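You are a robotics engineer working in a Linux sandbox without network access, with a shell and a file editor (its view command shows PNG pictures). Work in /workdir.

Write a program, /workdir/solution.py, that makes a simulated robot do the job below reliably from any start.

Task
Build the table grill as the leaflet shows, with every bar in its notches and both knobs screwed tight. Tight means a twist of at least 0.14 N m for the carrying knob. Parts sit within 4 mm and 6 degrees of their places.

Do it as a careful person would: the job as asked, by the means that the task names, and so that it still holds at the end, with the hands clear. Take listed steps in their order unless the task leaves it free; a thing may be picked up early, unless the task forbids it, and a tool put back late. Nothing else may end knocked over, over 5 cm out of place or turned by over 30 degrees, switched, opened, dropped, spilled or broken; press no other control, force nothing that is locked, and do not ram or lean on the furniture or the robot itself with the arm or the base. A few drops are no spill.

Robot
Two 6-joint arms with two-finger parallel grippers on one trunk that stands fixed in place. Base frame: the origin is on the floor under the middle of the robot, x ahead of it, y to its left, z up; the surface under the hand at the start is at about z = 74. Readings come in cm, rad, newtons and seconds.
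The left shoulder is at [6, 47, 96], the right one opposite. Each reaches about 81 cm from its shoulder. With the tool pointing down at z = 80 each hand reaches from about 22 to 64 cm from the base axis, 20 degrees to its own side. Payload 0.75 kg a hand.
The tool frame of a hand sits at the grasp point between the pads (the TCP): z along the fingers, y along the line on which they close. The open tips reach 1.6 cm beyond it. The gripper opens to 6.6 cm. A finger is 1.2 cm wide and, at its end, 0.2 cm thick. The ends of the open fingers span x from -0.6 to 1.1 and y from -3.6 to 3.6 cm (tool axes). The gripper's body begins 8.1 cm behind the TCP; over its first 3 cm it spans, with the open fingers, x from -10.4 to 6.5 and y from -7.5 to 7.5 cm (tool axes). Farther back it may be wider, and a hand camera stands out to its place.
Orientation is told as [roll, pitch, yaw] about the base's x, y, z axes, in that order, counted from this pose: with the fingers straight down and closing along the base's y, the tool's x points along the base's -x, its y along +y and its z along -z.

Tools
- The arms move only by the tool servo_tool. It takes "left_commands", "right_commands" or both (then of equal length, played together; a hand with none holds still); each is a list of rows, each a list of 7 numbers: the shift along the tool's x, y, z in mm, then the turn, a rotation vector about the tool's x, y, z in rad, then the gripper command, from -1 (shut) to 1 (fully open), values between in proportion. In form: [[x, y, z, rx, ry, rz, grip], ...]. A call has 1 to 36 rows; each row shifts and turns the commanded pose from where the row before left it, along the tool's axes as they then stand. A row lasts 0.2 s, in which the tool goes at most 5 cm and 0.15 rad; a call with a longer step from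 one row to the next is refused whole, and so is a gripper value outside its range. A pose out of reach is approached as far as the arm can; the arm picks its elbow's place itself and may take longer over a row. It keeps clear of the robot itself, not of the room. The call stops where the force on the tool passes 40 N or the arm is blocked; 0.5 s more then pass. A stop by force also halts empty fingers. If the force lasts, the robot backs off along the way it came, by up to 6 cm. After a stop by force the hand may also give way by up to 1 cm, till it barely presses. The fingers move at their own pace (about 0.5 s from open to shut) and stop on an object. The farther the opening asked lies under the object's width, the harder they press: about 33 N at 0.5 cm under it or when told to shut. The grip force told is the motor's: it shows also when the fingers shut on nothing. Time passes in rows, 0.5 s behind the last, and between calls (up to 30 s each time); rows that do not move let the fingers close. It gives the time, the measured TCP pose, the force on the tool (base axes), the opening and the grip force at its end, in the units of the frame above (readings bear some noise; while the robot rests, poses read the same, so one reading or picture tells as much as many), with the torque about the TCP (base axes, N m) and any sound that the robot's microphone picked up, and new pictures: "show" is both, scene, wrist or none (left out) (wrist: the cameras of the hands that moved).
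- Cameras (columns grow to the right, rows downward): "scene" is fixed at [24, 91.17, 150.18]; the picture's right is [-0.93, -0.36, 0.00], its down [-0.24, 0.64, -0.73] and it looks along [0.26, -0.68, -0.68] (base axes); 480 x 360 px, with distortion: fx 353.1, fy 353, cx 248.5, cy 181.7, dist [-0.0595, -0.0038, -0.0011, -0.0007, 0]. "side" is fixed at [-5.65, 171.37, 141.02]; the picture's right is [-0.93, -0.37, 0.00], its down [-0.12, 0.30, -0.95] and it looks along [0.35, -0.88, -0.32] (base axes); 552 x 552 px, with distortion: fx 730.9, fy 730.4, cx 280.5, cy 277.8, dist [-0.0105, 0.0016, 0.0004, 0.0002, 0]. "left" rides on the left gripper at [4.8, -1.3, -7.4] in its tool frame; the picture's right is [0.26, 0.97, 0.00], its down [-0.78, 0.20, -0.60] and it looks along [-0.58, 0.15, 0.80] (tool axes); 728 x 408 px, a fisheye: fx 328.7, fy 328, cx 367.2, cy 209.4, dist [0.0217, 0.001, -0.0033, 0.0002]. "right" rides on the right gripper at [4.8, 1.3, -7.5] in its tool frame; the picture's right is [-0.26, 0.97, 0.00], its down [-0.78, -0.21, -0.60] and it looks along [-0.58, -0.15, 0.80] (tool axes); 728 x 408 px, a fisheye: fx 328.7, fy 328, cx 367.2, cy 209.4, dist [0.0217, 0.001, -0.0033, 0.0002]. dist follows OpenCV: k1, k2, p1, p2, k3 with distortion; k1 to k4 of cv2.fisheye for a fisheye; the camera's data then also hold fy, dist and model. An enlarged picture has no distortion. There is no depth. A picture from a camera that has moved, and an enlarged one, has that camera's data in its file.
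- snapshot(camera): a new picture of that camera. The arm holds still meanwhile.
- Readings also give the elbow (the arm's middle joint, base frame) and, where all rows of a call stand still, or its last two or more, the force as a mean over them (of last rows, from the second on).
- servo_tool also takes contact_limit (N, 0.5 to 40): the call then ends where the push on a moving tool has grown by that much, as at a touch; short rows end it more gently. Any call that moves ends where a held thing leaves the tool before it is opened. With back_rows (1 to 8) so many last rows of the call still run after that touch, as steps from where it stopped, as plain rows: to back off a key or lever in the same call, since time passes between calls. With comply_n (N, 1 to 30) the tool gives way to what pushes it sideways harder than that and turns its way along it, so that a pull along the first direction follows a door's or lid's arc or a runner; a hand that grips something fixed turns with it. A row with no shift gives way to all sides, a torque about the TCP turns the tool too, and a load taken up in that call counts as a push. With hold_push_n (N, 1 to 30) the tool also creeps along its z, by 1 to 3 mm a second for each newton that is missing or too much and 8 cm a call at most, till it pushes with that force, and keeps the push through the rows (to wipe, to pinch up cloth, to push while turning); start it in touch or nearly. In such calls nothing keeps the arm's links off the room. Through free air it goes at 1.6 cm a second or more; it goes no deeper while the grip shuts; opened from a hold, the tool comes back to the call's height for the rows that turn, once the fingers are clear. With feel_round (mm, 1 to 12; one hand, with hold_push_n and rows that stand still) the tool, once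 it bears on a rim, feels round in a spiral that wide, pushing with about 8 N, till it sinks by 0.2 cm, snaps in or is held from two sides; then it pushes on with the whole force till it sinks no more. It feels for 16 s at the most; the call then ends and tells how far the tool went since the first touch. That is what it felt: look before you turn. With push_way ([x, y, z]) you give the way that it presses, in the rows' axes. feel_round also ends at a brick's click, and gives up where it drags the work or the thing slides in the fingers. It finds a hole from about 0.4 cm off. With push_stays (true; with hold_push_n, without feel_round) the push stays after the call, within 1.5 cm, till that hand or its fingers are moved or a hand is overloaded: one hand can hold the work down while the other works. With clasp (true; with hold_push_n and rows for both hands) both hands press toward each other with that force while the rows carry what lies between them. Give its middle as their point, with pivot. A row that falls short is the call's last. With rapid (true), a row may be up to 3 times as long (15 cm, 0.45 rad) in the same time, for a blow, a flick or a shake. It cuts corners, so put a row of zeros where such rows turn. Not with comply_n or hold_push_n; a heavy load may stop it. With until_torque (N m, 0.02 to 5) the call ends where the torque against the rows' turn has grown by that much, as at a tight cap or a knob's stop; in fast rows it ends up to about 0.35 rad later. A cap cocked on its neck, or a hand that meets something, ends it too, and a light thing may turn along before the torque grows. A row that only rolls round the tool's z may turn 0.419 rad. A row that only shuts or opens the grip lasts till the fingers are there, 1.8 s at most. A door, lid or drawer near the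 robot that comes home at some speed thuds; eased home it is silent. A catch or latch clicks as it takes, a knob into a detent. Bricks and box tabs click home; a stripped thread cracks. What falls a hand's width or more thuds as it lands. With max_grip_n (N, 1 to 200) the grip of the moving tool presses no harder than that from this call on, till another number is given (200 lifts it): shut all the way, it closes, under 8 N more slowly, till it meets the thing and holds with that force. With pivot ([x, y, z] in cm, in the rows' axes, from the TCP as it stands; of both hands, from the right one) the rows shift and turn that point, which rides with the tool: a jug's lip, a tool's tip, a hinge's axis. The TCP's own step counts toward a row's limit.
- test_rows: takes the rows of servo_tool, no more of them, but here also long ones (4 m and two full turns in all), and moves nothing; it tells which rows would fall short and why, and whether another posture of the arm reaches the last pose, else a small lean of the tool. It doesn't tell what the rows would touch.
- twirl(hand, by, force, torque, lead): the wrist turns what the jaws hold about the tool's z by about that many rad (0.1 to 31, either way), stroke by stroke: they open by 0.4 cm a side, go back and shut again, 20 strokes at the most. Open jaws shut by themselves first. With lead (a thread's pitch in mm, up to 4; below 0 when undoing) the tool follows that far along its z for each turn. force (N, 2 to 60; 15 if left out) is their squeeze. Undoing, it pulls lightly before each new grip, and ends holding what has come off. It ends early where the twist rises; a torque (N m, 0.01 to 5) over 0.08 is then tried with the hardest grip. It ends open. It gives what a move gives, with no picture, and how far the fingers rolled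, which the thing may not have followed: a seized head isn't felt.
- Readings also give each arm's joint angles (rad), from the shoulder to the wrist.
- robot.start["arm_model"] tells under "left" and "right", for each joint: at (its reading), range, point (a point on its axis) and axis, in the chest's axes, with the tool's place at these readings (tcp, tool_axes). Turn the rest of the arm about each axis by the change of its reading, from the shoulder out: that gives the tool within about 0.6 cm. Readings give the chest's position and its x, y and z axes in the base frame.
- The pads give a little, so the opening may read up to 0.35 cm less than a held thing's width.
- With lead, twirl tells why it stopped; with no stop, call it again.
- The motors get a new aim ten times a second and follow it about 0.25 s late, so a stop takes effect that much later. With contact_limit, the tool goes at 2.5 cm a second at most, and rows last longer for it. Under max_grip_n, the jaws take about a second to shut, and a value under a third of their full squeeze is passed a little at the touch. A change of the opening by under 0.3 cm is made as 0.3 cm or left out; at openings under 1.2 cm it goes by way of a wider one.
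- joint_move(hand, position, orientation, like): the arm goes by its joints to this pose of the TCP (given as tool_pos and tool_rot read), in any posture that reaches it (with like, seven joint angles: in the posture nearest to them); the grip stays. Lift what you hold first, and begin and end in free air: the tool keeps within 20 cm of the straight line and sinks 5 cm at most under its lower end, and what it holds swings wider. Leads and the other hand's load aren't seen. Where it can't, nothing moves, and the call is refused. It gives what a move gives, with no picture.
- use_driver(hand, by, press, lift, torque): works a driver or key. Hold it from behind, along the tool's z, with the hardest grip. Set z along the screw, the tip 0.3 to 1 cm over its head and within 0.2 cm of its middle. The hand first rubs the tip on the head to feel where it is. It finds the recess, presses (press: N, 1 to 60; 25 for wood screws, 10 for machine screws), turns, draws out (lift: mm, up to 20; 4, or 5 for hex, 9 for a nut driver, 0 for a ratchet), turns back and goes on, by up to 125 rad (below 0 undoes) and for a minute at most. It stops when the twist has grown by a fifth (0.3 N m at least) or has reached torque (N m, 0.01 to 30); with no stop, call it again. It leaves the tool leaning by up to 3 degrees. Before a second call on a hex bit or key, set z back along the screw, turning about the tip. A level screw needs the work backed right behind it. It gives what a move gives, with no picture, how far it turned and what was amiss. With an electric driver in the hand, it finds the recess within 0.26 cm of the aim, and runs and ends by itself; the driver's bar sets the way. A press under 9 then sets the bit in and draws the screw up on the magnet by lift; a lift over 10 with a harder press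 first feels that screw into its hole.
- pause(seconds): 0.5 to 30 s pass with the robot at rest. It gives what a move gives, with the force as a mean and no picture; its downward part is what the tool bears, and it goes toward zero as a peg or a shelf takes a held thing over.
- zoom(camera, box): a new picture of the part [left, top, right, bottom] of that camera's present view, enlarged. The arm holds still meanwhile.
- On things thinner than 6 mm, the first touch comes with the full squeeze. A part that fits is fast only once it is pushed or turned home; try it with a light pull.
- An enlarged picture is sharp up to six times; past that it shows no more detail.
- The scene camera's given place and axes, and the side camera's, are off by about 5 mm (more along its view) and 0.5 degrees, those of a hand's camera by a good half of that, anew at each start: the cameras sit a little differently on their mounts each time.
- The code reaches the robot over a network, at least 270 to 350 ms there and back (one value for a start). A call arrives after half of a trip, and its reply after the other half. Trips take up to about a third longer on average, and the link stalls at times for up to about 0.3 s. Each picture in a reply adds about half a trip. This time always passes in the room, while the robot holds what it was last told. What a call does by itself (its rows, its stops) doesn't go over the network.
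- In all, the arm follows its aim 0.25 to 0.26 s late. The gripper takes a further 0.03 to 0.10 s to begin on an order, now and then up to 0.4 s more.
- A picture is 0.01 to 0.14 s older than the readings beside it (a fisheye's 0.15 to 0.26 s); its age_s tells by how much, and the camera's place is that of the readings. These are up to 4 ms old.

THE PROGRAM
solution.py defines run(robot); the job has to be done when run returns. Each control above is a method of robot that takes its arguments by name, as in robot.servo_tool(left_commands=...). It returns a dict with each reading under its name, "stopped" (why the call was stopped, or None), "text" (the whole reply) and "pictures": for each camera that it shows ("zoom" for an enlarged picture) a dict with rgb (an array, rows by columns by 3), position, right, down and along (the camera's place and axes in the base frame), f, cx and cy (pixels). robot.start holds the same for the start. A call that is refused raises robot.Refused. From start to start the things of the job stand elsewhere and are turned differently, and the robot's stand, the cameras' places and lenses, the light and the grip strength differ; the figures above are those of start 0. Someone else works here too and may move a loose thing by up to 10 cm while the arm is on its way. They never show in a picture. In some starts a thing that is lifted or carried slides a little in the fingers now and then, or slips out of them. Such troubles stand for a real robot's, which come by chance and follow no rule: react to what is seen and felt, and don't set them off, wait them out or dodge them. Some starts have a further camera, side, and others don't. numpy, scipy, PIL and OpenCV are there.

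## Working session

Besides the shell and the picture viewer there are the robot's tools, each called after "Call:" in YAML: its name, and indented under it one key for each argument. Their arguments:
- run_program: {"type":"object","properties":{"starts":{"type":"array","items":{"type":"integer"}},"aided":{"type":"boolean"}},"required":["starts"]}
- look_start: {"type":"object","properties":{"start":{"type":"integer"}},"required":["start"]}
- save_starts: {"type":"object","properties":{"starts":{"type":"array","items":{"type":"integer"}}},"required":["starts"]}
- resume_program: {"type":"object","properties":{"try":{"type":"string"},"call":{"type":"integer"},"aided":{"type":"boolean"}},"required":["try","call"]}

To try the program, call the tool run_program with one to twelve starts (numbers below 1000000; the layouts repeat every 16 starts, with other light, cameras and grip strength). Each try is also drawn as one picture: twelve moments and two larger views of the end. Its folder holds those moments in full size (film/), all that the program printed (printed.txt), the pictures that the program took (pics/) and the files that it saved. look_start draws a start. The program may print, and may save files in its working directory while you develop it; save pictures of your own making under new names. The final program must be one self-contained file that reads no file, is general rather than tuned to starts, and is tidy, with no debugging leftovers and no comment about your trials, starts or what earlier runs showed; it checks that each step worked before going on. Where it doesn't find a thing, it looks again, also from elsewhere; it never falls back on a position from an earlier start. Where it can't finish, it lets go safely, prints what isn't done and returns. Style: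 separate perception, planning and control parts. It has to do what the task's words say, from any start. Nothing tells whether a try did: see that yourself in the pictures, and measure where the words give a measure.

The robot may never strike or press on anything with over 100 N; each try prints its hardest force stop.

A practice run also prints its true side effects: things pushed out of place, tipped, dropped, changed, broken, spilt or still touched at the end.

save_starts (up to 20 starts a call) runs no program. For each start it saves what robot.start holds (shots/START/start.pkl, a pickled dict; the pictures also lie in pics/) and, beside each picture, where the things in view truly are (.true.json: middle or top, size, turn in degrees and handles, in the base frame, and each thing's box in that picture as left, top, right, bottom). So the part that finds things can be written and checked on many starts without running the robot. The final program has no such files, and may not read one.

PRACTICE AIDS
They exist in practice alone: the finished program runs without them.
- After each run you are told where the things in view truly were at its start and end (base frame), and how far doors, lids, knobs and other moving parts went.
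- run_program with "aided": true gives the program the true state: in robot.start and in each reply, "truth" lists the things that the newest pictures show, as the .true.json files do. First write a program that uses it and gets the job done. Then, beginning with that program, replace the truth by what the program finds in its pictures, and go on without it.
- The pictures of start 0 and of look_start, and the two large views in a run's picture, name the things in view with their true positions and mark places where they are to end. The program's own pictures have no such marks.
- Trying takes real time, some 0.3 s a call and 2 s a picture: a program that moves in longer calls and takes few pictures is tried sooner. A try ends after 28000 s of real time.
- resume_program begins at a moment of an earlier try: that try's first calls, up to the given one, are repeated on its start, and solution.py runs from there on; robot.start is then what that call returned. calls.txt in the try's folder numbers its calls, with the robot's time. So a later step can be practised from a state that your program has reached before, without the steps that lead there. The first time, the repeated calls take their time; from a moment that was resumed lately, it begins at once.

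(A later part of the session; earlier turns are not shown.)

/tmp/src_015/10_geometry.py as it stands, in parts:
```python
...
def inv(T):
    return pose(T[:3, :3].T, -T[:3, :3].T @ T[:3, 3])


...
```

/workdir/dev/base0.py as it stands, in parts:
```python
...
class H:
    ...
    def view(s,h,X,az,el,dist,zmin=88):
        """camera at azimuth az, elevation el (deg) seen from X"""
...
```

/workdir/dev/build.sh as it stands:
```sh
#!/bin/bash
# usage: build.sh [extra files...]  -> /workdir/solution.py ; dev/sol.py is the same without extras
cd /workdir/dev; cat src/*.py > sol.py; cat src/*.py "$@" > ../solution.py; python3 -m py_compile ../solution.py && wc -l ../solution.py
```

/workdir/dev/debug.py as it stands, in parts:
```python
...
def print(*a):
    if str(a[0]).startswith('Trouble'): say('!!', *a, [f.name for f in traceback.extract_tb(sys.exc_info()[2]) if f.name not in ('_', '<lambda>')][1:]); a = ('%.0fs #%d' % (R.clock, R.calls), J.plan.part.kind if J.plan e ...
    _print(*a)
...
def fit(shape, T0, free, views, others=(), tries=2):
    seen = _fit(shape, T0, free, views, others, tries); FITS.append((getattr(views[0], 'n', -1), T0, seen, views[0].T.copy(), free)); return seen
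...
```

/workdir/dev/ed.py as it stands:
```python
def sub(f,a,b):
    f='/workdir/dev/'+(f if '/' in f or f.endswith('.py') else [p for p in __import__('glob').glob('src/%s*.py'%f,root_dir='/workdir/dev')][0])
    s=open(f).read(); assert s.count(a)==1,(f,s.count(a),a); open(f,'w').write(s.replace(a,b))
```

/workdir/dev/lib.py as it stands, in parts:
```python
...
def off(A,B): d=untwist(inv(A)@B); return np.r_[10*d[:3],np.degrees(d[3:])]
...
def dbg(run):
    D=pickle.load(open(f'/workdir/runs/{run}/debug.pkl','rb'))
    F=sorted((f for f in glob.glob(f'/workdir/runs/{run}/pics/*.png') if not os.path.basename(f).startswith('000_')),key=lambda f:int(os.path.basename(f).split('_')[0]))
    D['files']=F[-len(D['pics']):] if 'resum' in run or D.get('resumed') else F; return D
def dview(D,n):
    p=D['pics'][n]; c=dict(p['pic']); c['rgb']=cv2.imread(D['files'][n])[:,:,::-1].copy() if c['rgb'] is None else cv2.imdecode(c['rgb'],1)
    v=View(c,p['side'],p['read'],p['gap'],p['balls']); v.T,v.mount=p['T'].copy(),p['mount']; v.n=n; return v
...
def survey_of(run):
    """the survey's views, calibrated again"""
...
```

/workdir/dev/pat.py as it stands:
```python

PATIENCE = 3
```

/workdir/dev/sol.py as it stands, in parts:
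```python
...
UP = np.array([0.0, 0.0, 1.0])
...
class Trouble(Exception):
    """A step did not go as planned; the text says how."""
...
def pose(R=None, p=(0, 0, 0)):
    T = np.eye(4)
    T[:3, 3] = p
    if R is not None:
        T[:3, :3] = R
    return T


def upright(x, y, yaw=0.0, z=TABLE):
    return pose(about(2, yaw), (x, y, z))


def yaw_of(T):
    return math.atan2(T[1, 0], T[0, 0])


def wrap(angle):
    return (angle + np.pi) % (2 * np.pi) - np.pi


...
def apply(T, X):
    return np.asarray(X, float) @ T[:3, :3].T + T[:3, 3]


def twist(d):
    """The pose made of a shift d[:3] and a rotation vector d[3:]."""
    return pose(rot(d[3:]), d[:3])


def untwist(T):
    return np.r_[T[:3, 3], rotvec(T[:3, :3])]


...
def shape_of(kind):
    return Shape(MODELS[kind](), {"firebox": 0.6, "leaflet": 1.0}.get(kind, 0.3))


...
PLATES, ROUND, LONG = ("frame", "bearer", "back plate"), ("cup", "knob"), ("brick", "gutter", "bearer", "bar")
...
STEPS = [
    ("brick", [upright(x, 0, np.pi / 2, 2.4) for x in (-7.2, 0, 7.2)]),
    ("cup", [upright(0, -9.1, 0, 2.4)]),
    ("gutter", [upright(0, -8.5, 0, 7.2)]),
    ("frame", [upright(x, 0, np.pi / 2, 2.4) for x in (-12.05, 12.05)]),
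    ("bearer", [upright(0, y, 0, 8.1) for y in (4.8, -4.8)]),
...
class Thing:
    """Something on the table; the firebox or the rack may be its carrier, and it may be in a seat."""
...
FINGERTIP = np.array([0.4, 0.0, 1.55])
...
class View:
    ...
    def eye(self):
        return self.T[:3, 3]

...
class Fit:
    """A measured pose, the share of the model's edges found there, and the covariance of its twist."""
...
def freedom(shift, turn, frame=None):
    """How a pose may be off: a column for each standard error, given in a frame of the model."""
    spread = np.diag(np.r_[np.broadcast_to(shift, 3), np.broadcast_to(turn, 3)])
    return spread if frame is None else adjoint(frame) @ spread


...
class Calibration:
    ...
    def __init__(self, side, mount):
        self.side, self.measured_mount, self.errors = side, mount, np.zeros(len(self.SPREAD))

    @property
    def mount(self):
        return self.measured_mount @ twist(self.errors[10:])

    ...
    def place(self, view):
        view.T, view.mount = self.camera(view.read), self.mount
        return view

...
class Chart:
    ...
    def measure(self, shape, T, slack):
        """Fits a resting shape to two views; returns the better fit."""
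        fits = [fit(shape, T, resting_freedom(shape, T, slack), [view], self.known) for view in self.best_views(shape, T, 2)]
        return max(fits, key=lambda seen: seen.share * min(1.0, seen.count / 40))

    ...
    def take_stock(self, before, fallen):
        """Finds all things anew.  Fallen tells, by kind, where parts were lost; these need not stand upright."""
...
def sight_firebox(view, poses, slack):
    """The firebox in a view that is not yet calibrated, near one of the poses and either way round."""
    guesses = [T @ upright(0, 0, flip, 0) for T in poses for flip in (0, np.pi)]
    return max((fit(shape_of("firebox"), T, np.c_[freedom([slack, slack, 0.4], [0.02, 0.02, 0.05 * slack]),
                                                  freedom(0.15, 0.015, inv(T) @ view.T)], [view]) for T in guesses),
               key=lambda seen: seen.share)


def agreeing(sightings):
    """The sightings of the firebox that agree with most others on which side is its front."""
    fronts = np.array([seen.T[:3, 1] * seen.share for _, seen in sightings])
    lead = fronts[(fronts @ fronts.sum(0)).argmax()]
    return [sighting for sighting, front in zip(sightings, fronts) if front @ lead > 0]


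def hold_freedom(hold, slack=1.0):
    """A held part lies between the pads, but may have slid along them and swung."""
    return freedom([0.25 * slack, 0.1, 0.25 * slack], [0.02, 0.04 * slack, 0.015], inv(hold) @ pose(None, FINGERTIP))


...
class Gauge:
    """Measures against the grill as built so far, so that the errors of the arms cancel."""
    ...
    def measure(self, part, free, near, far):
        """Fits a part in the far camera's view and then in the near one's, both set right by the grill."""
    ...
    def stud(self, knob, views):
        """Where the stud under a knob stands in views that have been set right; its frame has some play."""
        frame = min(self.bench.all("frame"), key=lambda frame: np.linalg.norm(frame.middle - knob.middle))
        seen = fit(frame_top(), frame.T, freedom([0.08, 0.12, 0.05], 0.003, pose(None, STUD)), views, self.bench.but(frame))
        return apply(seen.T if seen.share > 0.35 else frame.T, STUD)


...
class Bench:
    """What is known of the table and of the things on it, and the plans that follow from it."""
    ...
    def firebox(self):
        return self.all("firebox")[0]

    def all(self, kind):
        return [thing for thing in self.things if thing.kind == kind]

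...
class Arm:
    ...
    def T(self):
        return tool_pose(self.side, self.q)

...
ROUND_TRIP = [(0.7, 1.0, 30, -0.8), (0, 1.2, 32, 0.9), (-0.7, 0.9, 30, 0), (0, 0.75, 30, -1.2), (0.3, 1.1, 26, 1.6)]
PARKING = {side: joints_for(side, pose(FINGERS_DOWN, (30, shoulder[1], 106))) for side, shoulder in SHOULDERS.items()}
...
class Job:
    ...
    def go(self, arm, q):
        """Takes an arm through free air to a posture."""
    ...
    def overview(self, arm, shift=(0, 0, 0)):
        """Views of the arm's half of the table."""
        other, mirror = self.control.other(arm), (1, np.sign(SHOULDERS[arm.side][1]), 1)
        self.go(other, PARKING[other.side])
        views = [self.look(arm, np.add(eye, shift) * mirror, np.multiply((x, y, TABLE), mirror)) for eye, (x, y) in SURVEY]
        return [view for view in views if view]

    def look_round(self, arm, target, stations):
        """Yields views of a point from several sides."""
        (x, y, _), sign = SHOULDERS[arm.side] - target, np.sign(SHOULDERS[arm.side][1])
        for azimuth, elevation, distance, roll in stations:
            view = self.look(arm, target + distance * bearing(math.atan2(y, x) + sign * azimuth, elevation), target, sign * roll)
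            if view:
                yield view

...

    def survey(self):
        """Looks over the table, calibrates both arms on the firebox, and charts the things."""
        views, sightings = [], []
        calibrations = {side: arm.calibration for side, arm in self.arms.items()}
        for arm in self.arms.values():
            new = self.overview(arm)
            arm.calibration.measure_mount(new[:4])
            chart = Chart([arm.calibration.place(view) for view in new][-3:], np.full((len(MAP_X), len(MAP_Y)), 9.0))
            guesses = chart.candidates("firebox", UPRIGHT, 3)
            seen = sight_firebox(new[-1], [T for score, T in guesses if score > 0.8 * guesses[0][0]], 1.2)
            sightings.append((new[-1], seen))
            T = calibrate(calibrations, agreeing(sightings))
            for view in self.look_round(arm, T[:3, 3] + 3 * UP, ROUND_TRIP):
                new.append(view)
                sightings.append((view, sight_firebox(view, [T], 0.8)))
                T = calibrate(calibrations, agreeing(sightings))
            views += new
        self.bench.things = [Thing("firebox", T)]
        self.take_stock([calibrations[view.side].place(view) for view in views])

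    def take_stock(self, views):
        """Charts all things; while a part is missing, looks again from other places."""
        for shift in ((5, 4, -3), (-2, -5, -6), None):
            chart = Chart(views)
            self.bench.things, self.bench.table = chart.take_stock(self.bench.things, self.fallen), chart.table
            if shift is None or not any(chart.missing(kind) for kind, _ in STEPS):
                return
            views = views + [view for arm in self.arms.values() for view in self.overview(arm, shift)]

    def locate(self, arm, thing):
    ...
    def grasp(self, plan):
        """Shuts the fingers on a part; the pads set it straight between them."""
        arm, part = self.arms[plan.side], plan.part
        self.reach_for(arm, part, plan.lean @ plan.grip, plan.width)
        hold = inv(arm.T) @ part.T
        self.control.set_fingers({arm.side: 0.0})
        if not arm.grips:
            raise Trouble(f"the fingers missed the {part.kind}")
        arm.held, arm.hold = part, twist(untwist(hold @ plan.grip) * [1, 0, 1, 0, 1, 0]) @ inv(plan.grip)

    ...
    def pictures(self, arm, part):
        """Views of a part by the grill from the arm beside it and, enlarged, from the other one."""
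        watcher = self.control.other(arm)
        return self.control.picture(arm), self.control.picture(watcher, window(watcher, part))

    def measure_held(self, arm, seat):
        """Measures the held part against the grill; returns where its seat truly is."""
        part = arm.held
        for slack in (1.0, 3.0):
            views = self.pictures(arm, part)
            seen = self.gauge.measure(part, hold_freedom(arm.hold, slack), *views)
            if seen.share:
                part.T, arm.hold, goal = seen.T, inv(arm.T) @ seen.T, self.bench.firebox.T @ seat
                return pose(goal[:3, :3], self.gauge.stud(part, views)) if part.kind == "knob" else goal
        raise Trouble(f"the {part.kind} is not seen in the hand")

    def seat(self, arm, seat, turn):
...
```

```bash
cd /workdir/dev; export OMP_NUM_THREADS=1; cp -r src src_bak5; cat > s1.py <<'E'
from lib import *
for run in sorted(os.path.basename(p) for p in glob.glob('/workdir/runs/02[345]_*') if os.path.isdir(p)):
    try: V,T=survey_of(run)
    except Exception as e: print(run,'x',repr(e)[:60]); continue
    out=[]
    for n in (5,6,7,16):
        s=sight_firebox(V[n],[T],.8); out.append('%d: %.2f/%d d=%.2f yaw %.1f'%(n,s.share,s.count,np.linalg.norm((s.T-T)[:2,3]),np.degrees(wrap(yaw_of(s.T)-yaw_of(T)))))
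    print(run,T[:2,3],*out,sep=' | ',flush=True)
E
timeout 550 python3 s1.py
```

```text
023_start16 | [54.07  4.67] | 5: 0.60/700 d=0.04 yaw 0.4 | 6: 0.58/700 d=0.08 yaw 0.4 | 7: 0.61/700 d=0.04 yaw 0.5 | 16: 0.61/700 d=0.04 yaw 0.1
023_start17 | [46.02 -5.97] | 5: 0.54/700 d=0.03 yaw 0.2 | 6: 0.62/700 d=0.03 yaw -0.1 | 7: 0.60/700 d=0.11 yaw -0.0 | 16: 0.54/700 d=0.06 yaw -0.0
023_start18 | [50.55 -6.67] | 5: 0.61/700 d=0.22 yaw -0.4 | 6: 0.62/700 d=0.05 yaw 0.0 | 7: 0.63/700 d=0.06 yaw 0.1 | 16: 0.60/700 d=0.03 yaw -0.3
023_start3 | [41.69 -2.06] | 5: 0.51/700 d=0.04 yaw -0.4 | 6: 0.55/700 d=0.05 yaw -0.2 | 7: 0.58/700 d=0.07 yaw -0.2 | 16: 0.62/700 d=0.04 yaw -0.4
023_start4 | [55.84 -5.3 ] | 5: 0.56/700 d=0.15 yaw 0.2 | 6: 0.58/700 d=0.05 yaw -0.0 | 7: 0.60/700 d=0.17 yaw 0.4 | 16: 0.58/700 d=0.04 yaw 0.1
023_start7 | [41.02  4.59] | 5: 0.53/700 d=0.17 yaw -0.1 | 6: 0.58/700 d=0.15 yaw 0.0 | 7: 0.58/700 d=0.06 yaw -0.0 | 16: 0.57/700 d=0.17 yaw -0.1
024_start51 | [41.73 -2.02] | 5: 0.57/700 d=0.04 yaw 0.1 | 6: 0.58/700 d=0.08 yaw 0.1 | 7: 0.64/700 d=0.15 yaw 0.3 | 16: 0.52/700 d=0.09 yaw -0.0
024_start52 | [55.85 -5.19] | 5: 0.49/700 d=0.17 yaw 0.1 | 6: 0.54/700 d=0.08 yaw -0.1 | 7: 0.57/700 d=0.08 yaw 0.1 | 16: 0.58/700 d=0.07 yaw -0.2
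024_start56 | [ 50.35 -11.04] | 5: 0.62/700 d=0.11 yaw 0.0 | 6: 0.57/700 d=0.07 yaw -0.1 | 7: 0.57/700 d=0.03 yaw 0.3 | 16: 0.59/700 d=0.11 yaw -0.1
024_start58 | [47.08 -4.51] | 5: 0.58/700 d=0.01 yaw -0.3 | 6: 0.56/700 d=0.05 yaw -0.3 | 7: 0.61/700 d=0.06 yaw 0.1 | 16: 0.59/700 d=0.20 yaw -0.1
024_start62 | [57.05  3.62] | 5: 0.50/700 d=0.02 yaw -0.0 | 6: 0.53/700 d=0.16 yaw -0.2 | 7: 0.54/700 d=0.24 yaw 0.3 | 16: 0.61/700 d=0.10 yaw -0.3
024_start63 | [44.31  2.53] | 5: 0.58/700 d=0.16 yaw 0.1 | 6: 0.56/700 d=0.10 yaw 0.2 | 7: 0.59/700 d=0.10 yaw 0.2 | 16: 0.67/700 d=0.21 yaw -0.0
024_start64 | [54.07  4.63] | 5: 0.52/700 d=0.12 yaw -0.1 | 6: 0.53/700 d=0.07 yaw -0.0 | 7: 0.54/700 d=0.01 yaw 0.2 | 16: 0.65/700 d=0.14 yaw -0.3
024_start65 | [45.89 -5.98] | 5: 0.42/700 d=0.10 yaw -0.5 | 6: 0.53/700 d=0.16 yaw -0.5 | 7: 0.50/700 d=0.07 yaw 0.1 | 16: 0.58/700 d=0.06 yaw -0.2
025_start66 | [50.56 -6.61] | 5: 0.59/700 d=0.04 yaw 0.1 | 6: 0.57/700 d=0.03 yaw 0.2 | 7: 0.59/700 d=0.06 yaw 0.3 | 16: 0.60/700 d=0.11 yaw -0.2
025_start68 | [55.95 -5.13] | 5: 0.54/700 d=0.16 yaw 0.2 | 6: 0.58/700 d=0.02 yaw -0.0 | 7: 0.60/700 d=0.09 yaw 0.3 | 16: 0.49/700 d=0.05 yaw -0.0
025_start69 | [55.72 -0.24] | 5: 0.48/700 d=0.12 yaw -0.3 | 6: 0.54/700 d=0.02 yaw -0.1 | 7: 0.55/700 d=0.04 yaw 0.2 | 16: 0.56/700 d=0.15 yaw 0.0
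025_start70 | [55.19 -0.35] | 5: 0.55/700 d=0.13 yaw -0.4 | 6: 0.58/700 d=0.11 yaw -0.3 | 7: 0.57/700 d=0.07 yaw 0.2 | 16: 0.61/700 d=0.14 yaw -0.4
025_start71 | [40.89  4.42] | 5: 0.52/700 d=0.10 yaw -0.0 | 6: 0.56/700 d=0.04 yaw -0.2 | 7: 0.52/700 d=0.01 yaw -0.1 | 16: 0.63/700 d=0.07 yaw -0.2
025_start73 | [50.48 -3.54] | 5: 0.62/700 d=0.13 yaw -0.1 | 6: 0.65/700 d=0.01 yaw 0.0 | 7: 0.63/700 d=0.08 yaw 0.1 | 16: 0.64/700 d=0.05 yaw -0.3
025_start75 | [ 54.24 -10.91] | 5: 0.61/700 d=0.00 yaw -0.2 | 6: 0.58/700 d=0.01 yaw -0.2 | 7: 0.58/700 d=0.07 yaw 0.1 | 16: 0.59/700 d=0.12 yaw -0.2
025_start76 | [52.25 -5.48] | 5: 0.57/700 d=0.52 yaw -0.5 | 6: 0.61/700 d=0.19 yaw 0.2 | 7: 0.63/700 d=0.07 yaw -0.0 | 16: 0.60/700 d=0.10 yaw 0.1
```

```bash
cd /workdir/dev; cat > g1.py <<'E'
from lib import *
import collections
S=collections.defaultdict(list)
for run in sorted(os.path.basename(p) for p in glob.glob('/workdir/runs/02[345]_*') if os.path.isdir(p)):
    D=dbg(run)
    for e in D['events']:
        if e['what']=='gauge' and abs(e['free'][0,0]-0.15)>1e-6: S[e['kind']].append(e['best'].share)
for k,v in S.items():
    v=np.array(v); print(k,len(v),np.percentile(v,[0,2,10,25,50,90]),'<0.6:',(v<.6).sum(),'<0.5:',(v<.5).sum())
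E
python3 g1.py; grep -n "PLATES\|^LONG\|^ROUND" src/20_models.py
```

```text
brick 143 [0.37 0.69 0.79 0.85 0.9  0.94] <0.6: 2 <0.5: 2
cup 53 [0.66 0.68 0.71 0.74 0.79 0.87] <0.6: 0 <0.5: 0
gutter 45 [0.51 0.53 0.6  0.65 0.73 0.8 ] <0.6: 5 <0.5: 0
frame 93 [0.49 0.65 0.7  0.75 0.79 0.85] <0.6: 2 <0.5: 1
bearer 89 [0.73 0.77 0.8  0.85 0.88 0.92] <0.6: 0 <0.5: 0
bar 276 [0.5  0.59 0.65 0.71 0.78 0.86] <0.6: 12 <0.5: 0
back plate 61 [0.52 0.82 0.86 0.9  0.93 0.99] <0.6: 1 <0.5: 0
knob 79 [0.   0.5  0.73 0.79 0.83 0.86] <0.6: 5 <0.5: 2
102:PLATES, ROUND, LONG = ("frame", "bearer", "back plate"), ("cup", "knob"), ("brick", "gutter", "bearer", "bar")
```

```bash
cd /workdir/dev; cat > e1.py <<'E'
from ed import sub
sub('80','''    def survey(self):
        """Looks over the table, calibrates both arms on the firebox, and charts the things."""
        views, sightings = [], []
        calibrations = {side: arm.calibration for side, arm in self.arms.items()}
        for arm in self.arms.values():
            new = self.overview(arm)
''','''    def calibrate_arms(self):
        """Looks over the table and calibrates both arms on the firebox; returns its pose and all views."""
        views, sightings = [], []
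        calibrations = {side: arm.calibration for side, arm in self.arms.items()}
        for arm in self.arms.values():
            arm.calibration.reset()
            new = self.overview(arm)
''')
sub('80','''            views += new
        self.bench.things = [Thing("firebox", T)]
        self.take_stock([calibrations[view.side].place(view) for view in views])
''','''            views += new
        self.go(self.arms["right"], PARKING["right"])
        first_and_last = [sightings[0][0], *self.look_round(self.arms["left"], T[:3, 3] + 3 * UP, ROUND_TRIP[:1])]
        views = [calibrations[view.side].place(view) for view in views]
        if not all(shows_firebox(view, T) for view in first_and_last):
            raise Trouble("the firebox has been moved")
        return T, views

    def survey(self):
        T, views = self.calibrate_arms()
        self.bench.things = [Thing("firebox", T)]
        self.take_stock(views)
''')
sub('30','''        self.side, self.measured_mount, self.errors = side, mount, np.zeros(len(self.SPREAD))
''','''        self.side, self.measured_mount, self.errors = side, mount, np.zeros(len(self.SPREAD))

    def reset(self):
        self.errors = np.zeros(len(self.SPREAD))
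''')
sub('45','''def agreeing(sightings):''','''def shows_firebox(view, T):
    """Whether a calibrated view shows the firebox at this pose."""
    shape = shape_of("firebox")
    seen = fit(shape, T, freedom([0.8, 0.8, 0.2], [0.005, 0.005, 0.04]), [view])
    return seen.share > 0.33 and np.abs(apply(seen.T, shape.corners) - apply(T, shape.corners)).max() < 0.8


def agreeing(sightings):''')
sub('45','''def hold_freedom(hold, slack=1.0):
    """A held part lies between the pads, but may have slid along them and swung."""
    return freedom([0.25 * slack, 0.1, 0.25 * slack], [0.02, 0.04 * slack, 0.015], inv(hold) @ pose(None, FINGERTIP))
''','''def squared(hold, grip):
    """A hold as the pads set it: midway between them and parallel to them."""
    return twist(untwist(hold @ grip) * [1, 0, 1, 0, 1, 0]) @ inv(grip)


def hold_freedom(kind, hold, slack):
    """A held part may have slid along the pads and swung; unless it is a plate, it may also have rolled."""
    roll = 0.007 if kind in PLATES else 0.02 * slack
    return freedom([0.25 * slack, 0.1, 0.25 * slack], [roll, 0.04 * slack, 0.015], inv(hold) @ pose(None, FINGERTIP))
''')
sub('80','''        arm.held, arm.hold = part, twist(untwist(hold @ plan.grip) * [1, 0, 1, 0, 1, 0]) @ inv(plan.grip)''','''        arm.held, arm.hold = part, squared(hold, plan.grip)''')
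sub('80','''        part = arm.held
        for slack in (1.0, 3.0):
            views = self.pictures(arm, part)
            seen = self.gauge.measure(part, hold_freedom(arm.hold, slack), *views)
            if seen.share:
                part.T, arm.hold, goal = seen.T, inv(arm.T) @ seen.T, self.bench.firebox.T @ seat
                return pose(goal[:3, :3], self.gauge.stud(part, views)) if part.kind == "knob" else goal
        raise Trouble(f"the {part.kind} is not seen in the hand")
''','''        part, best = arm.held, Fit(arm.held.T)
        hold = squared(arm.hold, self.plan.grip) if part.kind in PLATES else arm.hold
        part.T = arm.T @ hold
        for slack in (1.0, 3.0):
            views = self.pictures(arm, part)
            seen = self.gauge.measure(part, hold_freedom(part.kind, hold, slack), *views)
            best = seen if seen.share > best.share + 0.08 else best
            if best.share > 0.55:
                break
        if not best.share:
            raise Trouble(f"the {part.kind} is not seen in the hand")
        part.T, arm.hold, goal = best.T, inv(arm.T) @ best.T, self.bench.firebox.T @ seat
        return pose(goal[:3, :3], self.gauge.stud(part, views)) if part.kind == "knob" else goal
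''')
E
python3 e1.py; ./build.sh debug.py pat.py; grep -n "hold_freedom" *.py src/*.py | grep -v "^sol\|^e1"; export OMP_NUM_THREADS=1
cat > s2.py <<'E'
from lib import *
for run in ['025_start76','024_start65','025_start69']:
    V,T=survey_of(run)
    print(run,[ (n,shows_firebox(V[n],T)) for n in (5,6,7,8,9,10,16,17,21)])
    if run!='025_start76':
        rng=np.random.default_rng(0)
        print([shows_firebox(V[6],T@upright(r*np.cos(a),r*np.sin(a),0,0)) for r in (1,1.5,2,3,5,8) for a in rng.uniform(0,6.3,4)])
E
python3 s2.py; python3 dry.py 010_start3
```

```text
2677 ../solution.py
src/45_gauge.py:34:def hold_freedom(kind, hold, slack):
src/80_job.py:227:            seen = self.gauge.measure(part, hold_freedom(part.kind, hold, slack), *views)
025_start76 [(5, np.True_), (6, np.True_), (7, np.True_), (8, np.True_), (9, np.True_), (10, np.False_), (16, np.True_), (17, np.True_), (21, np.True_)]
024_start65 [(5, np.True_), (6, np.True_), (7, np.True_), (8, np.True_), (9, np.True_), (10, np.True_), (16, np.True_), (17, np.True_), (21, np.True_)]
[np.False_, np.False_, np.False_, np.False_, np.False_, np.False_, np.False_, np.False_, np.False_, np.False_, np.False_, np.False_, np.False_, np.False_, np.False_, np.False_, np.False_, np.False_, np.False_, np.False_, np.False_, np.False_, np.False_, np.False_]
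025_start69 [(5, np.True_), (6, np.True_), (7, np.True_), (8, np.True_), (9, np.True_), (10, np.True_), (16, np.True_), (17, np.True_), (21, np.True_)]
[np.False_, np.False_, np.False_, np.False_, np.False_, np.False_, np.False_, np.False_, np.False_, np.False_, np.False_, np.False_, np.False_, np.False_, np.False_, np.False_, np.False_, np.False_, np.False_, np.False_, np.False_, np.False_, np.False_, np.False_]
start3 ok 50s way 5419 DRAG(38,0,-81) briL0/0 briR10/3 briL10/0 briL10/0 cupR10/0 gutR0/0 fraR0/2 fraR40/2 beaR10/4 beaR0/0 barL10/0 barL20/0 barL0/0 barL40/0 barR30/2 barL0/2 bacR30/0 knoR0/0 knoL10/0
```

```bash
cd /workdir/dev; export OMP_NUM_THREADS=1; cat > g2.py <<'E'
from lib import *
for run in sys.argv[1:]:
    D=dbg(run); grip=None; last=None
    for e in D['events']:
        if e['what']=='locate': grip=None
        if e['what']!='gauge' or e['kind'] not in PLATES or abs(e['free'][0,0]-0.15)<1e-6: continue
        near,far=dview(D,e['near']),dview(D,e['far'])
        th=[Thing(k,T.copy()) for k,T,s in e['before']]; b=Bench(th,None)
        for t,(k,T,s) in zip(th,e['before']):
            if s: t.seat=min(dict(STEPS)[k],key=lambda S:np.linalg.norm((b.firebox.T@S-T)[:3,3])); t.carrier=b.firebox
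        part=th[e['index']]; A=near.T@inv(near.mount); hold=inv(A)@part.T
        if grip is None: grip=inv(hold)
        else: hold=last
        hold=squared(hold,grip); part.T=A@hold
        seen=Gauge(b).measure(part,hold_freedom(part.kind,hold,1.0),near,far); last=inv(A)@seen.T
        c=part.shape.corners
        print(run[4:],e['near'],e['kind'],'old %.2f new %.2f'%(e['best'].share,seen.share),'diff %.1f mm'%(10*np.abs(apply(seen.T,c)-apply(e['best'].T,c)).max()),'hold',off(np.eye(4),last@grip).round(1),flush=True)
E
(python3 g2.py 025_start66 025_start70 > g2a.txt &  python3 g2.py 025_start68 024_start65 > g2b.txt; wait); cat g2a.txt g2b.txt | cut -c1-130
```

```text
start66 90 frame old 0.83 new 0.83 diff 0.0 mm hold [ 0.1 -0.4 -0.4 -0.   0.1  0.3]
start66 92 frame old 0.83 new 0.83 diff 0.0 mm hold [ 0.1 -0.4 -0.4 -0.   0.   0.3]
start66 94 frame old 0.79 new 0.79 diff 0.1 mm hold [ 0.1 -0.4 -0.3  0.3  0.2  0.5]
start66 99 frame old 0.85 new 0.85 diff 0.0 mm hold [-0.8 -0.3 -1.3  0.1 -0.3 -0. ]
start66 101 frame old 0.82 new 0.78 diff 0.5 mm hold [-0.5 -0.4 -1.5 -0.2 -0.8  0. ]
start66 103 frame old 0.81 new 0.80 diff 0.1 mm hold [-0.7 -0.5 -1.1 -0.3 -1.2  0.3]
start66 108 bearer old 0.88 new 0.88 diff 0.0 mm hold [-0.4 -0.4 -0.3  0.3 -0.   0.1]
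start66 110 bearer old 0.88 new 0.87 diff 0.1 mm hold [-0.3 -0.4 -0.3  0.3  0.   0.2]
start66 112 bearer old 0.83 new 0.83 diff 0.0 mm hold [-0.5 -0.4 -0.1  0.4 -0.   0.1]
start66 117 bearer old 0.89 new 0.89 diff 0.0 mm hold [-0.3 -0.5 -0.8 -0.1 -0.1  0.1]
start66 119 bearer old 0.88 new 0.88 diff 0.0 mm hold [-0.4 -0.4 -0.8  0.1 -0.1  0.1]
start66 121 bearer old 0.89 new 0.89 diff 0.0 mm hold [-0.5 -0.4 -0.7  0.2  0.3  0.1]
start66 180 back plate old 0.93 new 0.93 diff 0.0 mm hold [ 0.2 -0.5  1.7  0.1  0.4  0.1]
start66 182 back plate old 0.95 new 0.94 diff 0.1 mm hold [ 0.7 -0.5  1.5 -0.   0.2 -0. ]
start66 184 back plate old 0.90 new 0.88 diff 8.5 mm hold [ 0.7 -0.5  1.8 -0.1  0.5  0.1]
start66 186 back plate old 0.93 new 0.95 diff 0.2 mm hold [ 0.6 -0.4  1.5  0.2  0.4  0.1]
start66 188 back plate old 0.93 new 0.79 diff 6.3 mm hold [ 0.4 -0.1  1.4  1.1  1.8 -0.1]
start66 190 back plate old 0.92 new 0.94 diff 0.3 mm hold [ 0.2 -0.5  1.5  0.2  1.8  0.1]
start66 192 back plate old 0.93 new 0.92 diff 8.2 mm hold [ 0.2 -0.5  1.7  0.1  1.9  0.2]
start66 194 back plate old 0.92 new 0.92 diff 7.8 mm hold [ 0.3 -0.5  1.6  0.2  1.6  0.1]
start66 196 back plate old 0.93 new 0.92 diff 8.7 mm hold [ 0.3 -0.5  1.5 -0.1  1.7 -0. ]
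start66 198 back plate old 0.92 new 0.94 diff 0.2 mm hold [ 0.2 -0.5  1.5  0.1  1.6  0.1]
start66 200 back plate old 0.96 new 0.95 diff 7.8 mm hold [ 0.4 -0.4  1.9  0.2  1.7  0.1]
start66 202 back plate old 0.95 new 0.94 diff 8.1 mm hold [ 0.3 -0.5  1.6  0.2  1.2  0.1]
start66 204 back plate old 0.95 new 0.94 diff 8.4 mm hold [ 0.4 -0.5  1.6  0.   1.4  0.1]
start66 206 back plate old 0.91 new 0.92 diff 0.2 mm hold [ 0.2 -0.5  1.6  0.2  1.2  0.1]
start66 208 back plate old 0.96 new 0.95 diff 7.8 mm hold [ 0.2 -0.4  1.7  0.2  1.3  0.3]
start66 219 back plate old 0.86 new 0.90 diff 9.9 mm hold [ 0.7 -0.4  1.1  0.2  1.4  0. ]
start66 221 back plate old 0.89 new 0.90 diff 8.4 mm hold [ 1.5 -0.4  1.5  0.2  1.2  0. ]
start66 223 back plate old 0.89 new 0.89 diff 11.0 mm hold [ 3.3 -0.4  2.2 -0.1  1.2  0.1]
start70 77 frame old 0.81 new 0.81 diff 0.0 mm hold [-0.2  0.1  0.3 -0.4  0.1 -0. ]
start70 79 frame old 0.82 new 0.82 diff 0.0 mm hold [-0.3  0.   0.4 -0.1  0.1 -0. ]
start70 81 frame old 0.73 new 0.73 diff 0.2 mm hold [-0.3 -0.   0.4 -0.   0.1  0.2]
start70 86 frame old 0.81 new 0.82 diff 0.0 mm hold [ 0.1  0.  -0.7  0.1  0.1  0. ]
start70 88 frame old 0.82 new 0.82 diff 0.0 mm hold [ 0.2  0.  -0.7 -0.   0.3 -0. ]
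start70 90 frame old 0.79 new 0.79 diff 0.1 mm hold [-0.  -0.  -0.6 -0.1  0.3 -0.1]
start70 95 bearer old 0.80 new 0.80 diff 0.0 mm hold [-0.8  0.  -0.   0.1 -0.  -0.1]
start70 97 bearer old 0.87 new 0.86 diff 0.2 mm hold [-0.8 -0.1 -0.   0.1  0.1  0.1]
start70 99 bearer old 0.90 new 0.89 diff 0.0 mm hold [-0.7 -0.2  0.1 -0.2  0.3  0.2]
start70 104 bearer old 0.76 new 0.76 diff 0.0 mm hold [-0.4 -0.1  3.5  0.2  0.1  0.2]
start70 106 bearer old 0.77 new 0.77 diff 0.1 mm hold [-0.4 -0.1  3.6  0.2  0.1  0.2]
start70 108 bearer old 0.84 new 0.84 diff 0.1 mm hold [-0.5 -0.   3.   0.2  0.4  0.2]
start70 176 back plate old 0.91 new 0.91 diff 0.0 mm hold [-0.5  0.1 -0.7  0.1  0.6  0. ]
start70 178 back plate old 0.92 new 0.91 diff 0.0 mm hold [-0.8  0.   0.  -0.   0.6  0.1]
start70 180 back plate old 0.86 new 0.86 diff 0.0 mm hold [-0.6 -0.1 -0.1 -0.4  1.4  0.3]
start68 74 frame old 0.70 new 0.69 diff 0.0 mm hold [ 0.1 -0.1  0.1 -0.1  0.2 -0. ]
start68 76 frame old 0.68 new 0.68 diff 0.0 mm hold [ 0.2 -0.1  0.2 -0.1  0.1 -0. ]
start68 78 frame old 0.68 new 0.68 diff 0.0 mm hold [-0.1 -0.1  0.4 -0.  -0.2  0.3]
start68 83 frame old 0.71 new 0.71 diff 0.0 mm hold [-0.3  0.2 -1.3 -0.1 -0.2 -0. ]
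start68 85 frame old 0.71 new 0.71 diff 0.1 mm hold [-0.4  0.1 -0.9 -0.1  0.1  0. ]
start68 87 frame old 0.75 new 0.75 diff 0.0 mm hold [-0.4  0.2 -1.   0.1  0.2 -0. ]
start68 92 bearer old 0.86 new 0.86 diff 0.0 mm hold [-0.4 -0.2  0.9  0.2 -0.2  0.2]
start68 94 bearer old 0.86 new 0.86 diff 0.1 mm hold [-0.5 -0.1  0.8  0.3 -0.   0.2]
start68 96 bearer old 0.88 new 0.88 diff 0.1 mm hold [-0.6  0.1  0.2  0.4 -0.1  0.1]
start68 101 bearer old 0.73 new 0.75 diff 0.1 mm hold [-0.2 -0.2  1.1  0.3  0.1  0.3]
start68 103 bearer old 0.79 new 0.79 diff 0.0 mm hold [-0.3 -0.2  1.   0.1  0.   0.2]
start68 105 bearer old 0.81 new 0.81 diff 0.0 mm hold [-0.6 -0.1 -0.   0.1 -0.   0.1]
start68 173 back plate old 0.86 new 0.86 diff 0.0 mm hold [-1.4 -0.5  0.1 -0.2 -0.6  0.2]
start68 175 back plate old 0.91 new 0.91 diff 0.2 mm hold [-1.8 -0.4  0.4 -0.2 -0.6  0. ]
start68 177 back plate old 0.89 new 0.90 diff 0.2 mm hold [-1.8 -0.4  0.4  0.  -0.6  0.2]
start65 81 frame old 0.83 new 0.83 diff 0.0 mm hold [-0.3  0.3  0.1 -0.2 -0.1  0. ]
start65 83 frame old 0.87 new 0.87 diff 0.0 mm hold [-0.2  0.4 -0.5 -0.  -0.1  0. ]
start65 85 frame old 0.80 new 0.80 diff 0.0 mm hold [-0.3  0.5 -0.4 -0.1 -0.2 -0.2]
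start65 90 frame old 0.81 new 0.81 diff 0.0 mm hold [-0.1  0.2 -0.6 -0.1 -0.2  0.1]
start65 92 frame old 0.80 new 0.80 diff 0.0 mm hold [-0.2  0.2 -0.6 -0.2 -0.2  0. ]
start65 94 frame old 0.84 new 0.82 diff 0.1 mm hold [-0.   0.1 -0.8  0.  -0.   0. ]
start65 99 bearer old 0.93 new 0.93 diff 0.0 mm hold [ 0.2  0.2 -0.1  0.  -0.   0.1]
start65 101 bearer old 0.93 new 0.93 diff 0.1 mm hold [ 0.1  0.3 -0.1  0.1 -0.   0.1]
start65 103 bearer old 0.91 new 0.94 diff 0.8 mm hold [ 0.1  0.3 -0.4  0.  -0.2  0. ]
start65 108 bearer old 0.90 new 0.90 diff 0.0 mm hold [ 0.4  0.2 -0.6 -0.   0.3  0.2]
start65 110 bearer old 0.92 new 0.91 diff 0.0 mm hold [ 0.4  0.2 -0.2  0.1  0.4  0.2]
start65 112 bearer old 0.92 new 0.92 diff 0.1 mm hold [ 0.4  0.2 -0.6  0.   0.6  0.1]
start65 171 back plate old 0.95 new 0.95 diff 0.0 mm hold [-0.   0.4  0.   0.  -0.1 -0.1]
start65 173 back plate old 0.95 new 0.95 diff 0.0 mm hold [-1.5  0.1  0.5 -0.4 -0.   0.2]
start65 175 back plate old 0.95 new 0.99 diff 0.4 mm hold [-1.8  0.3 -0.1  0.   0.1  0.3]
```

```bash
df -h /workdir | tail -1; du -sh /workdir/runs; cd /workdir/dev; ./build.sh debug.py pat.py
```

```text
/dev/vda        252G  5.0G   77G   7% /
3.4G	/workdir/runs
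2677 ../solution.py
```

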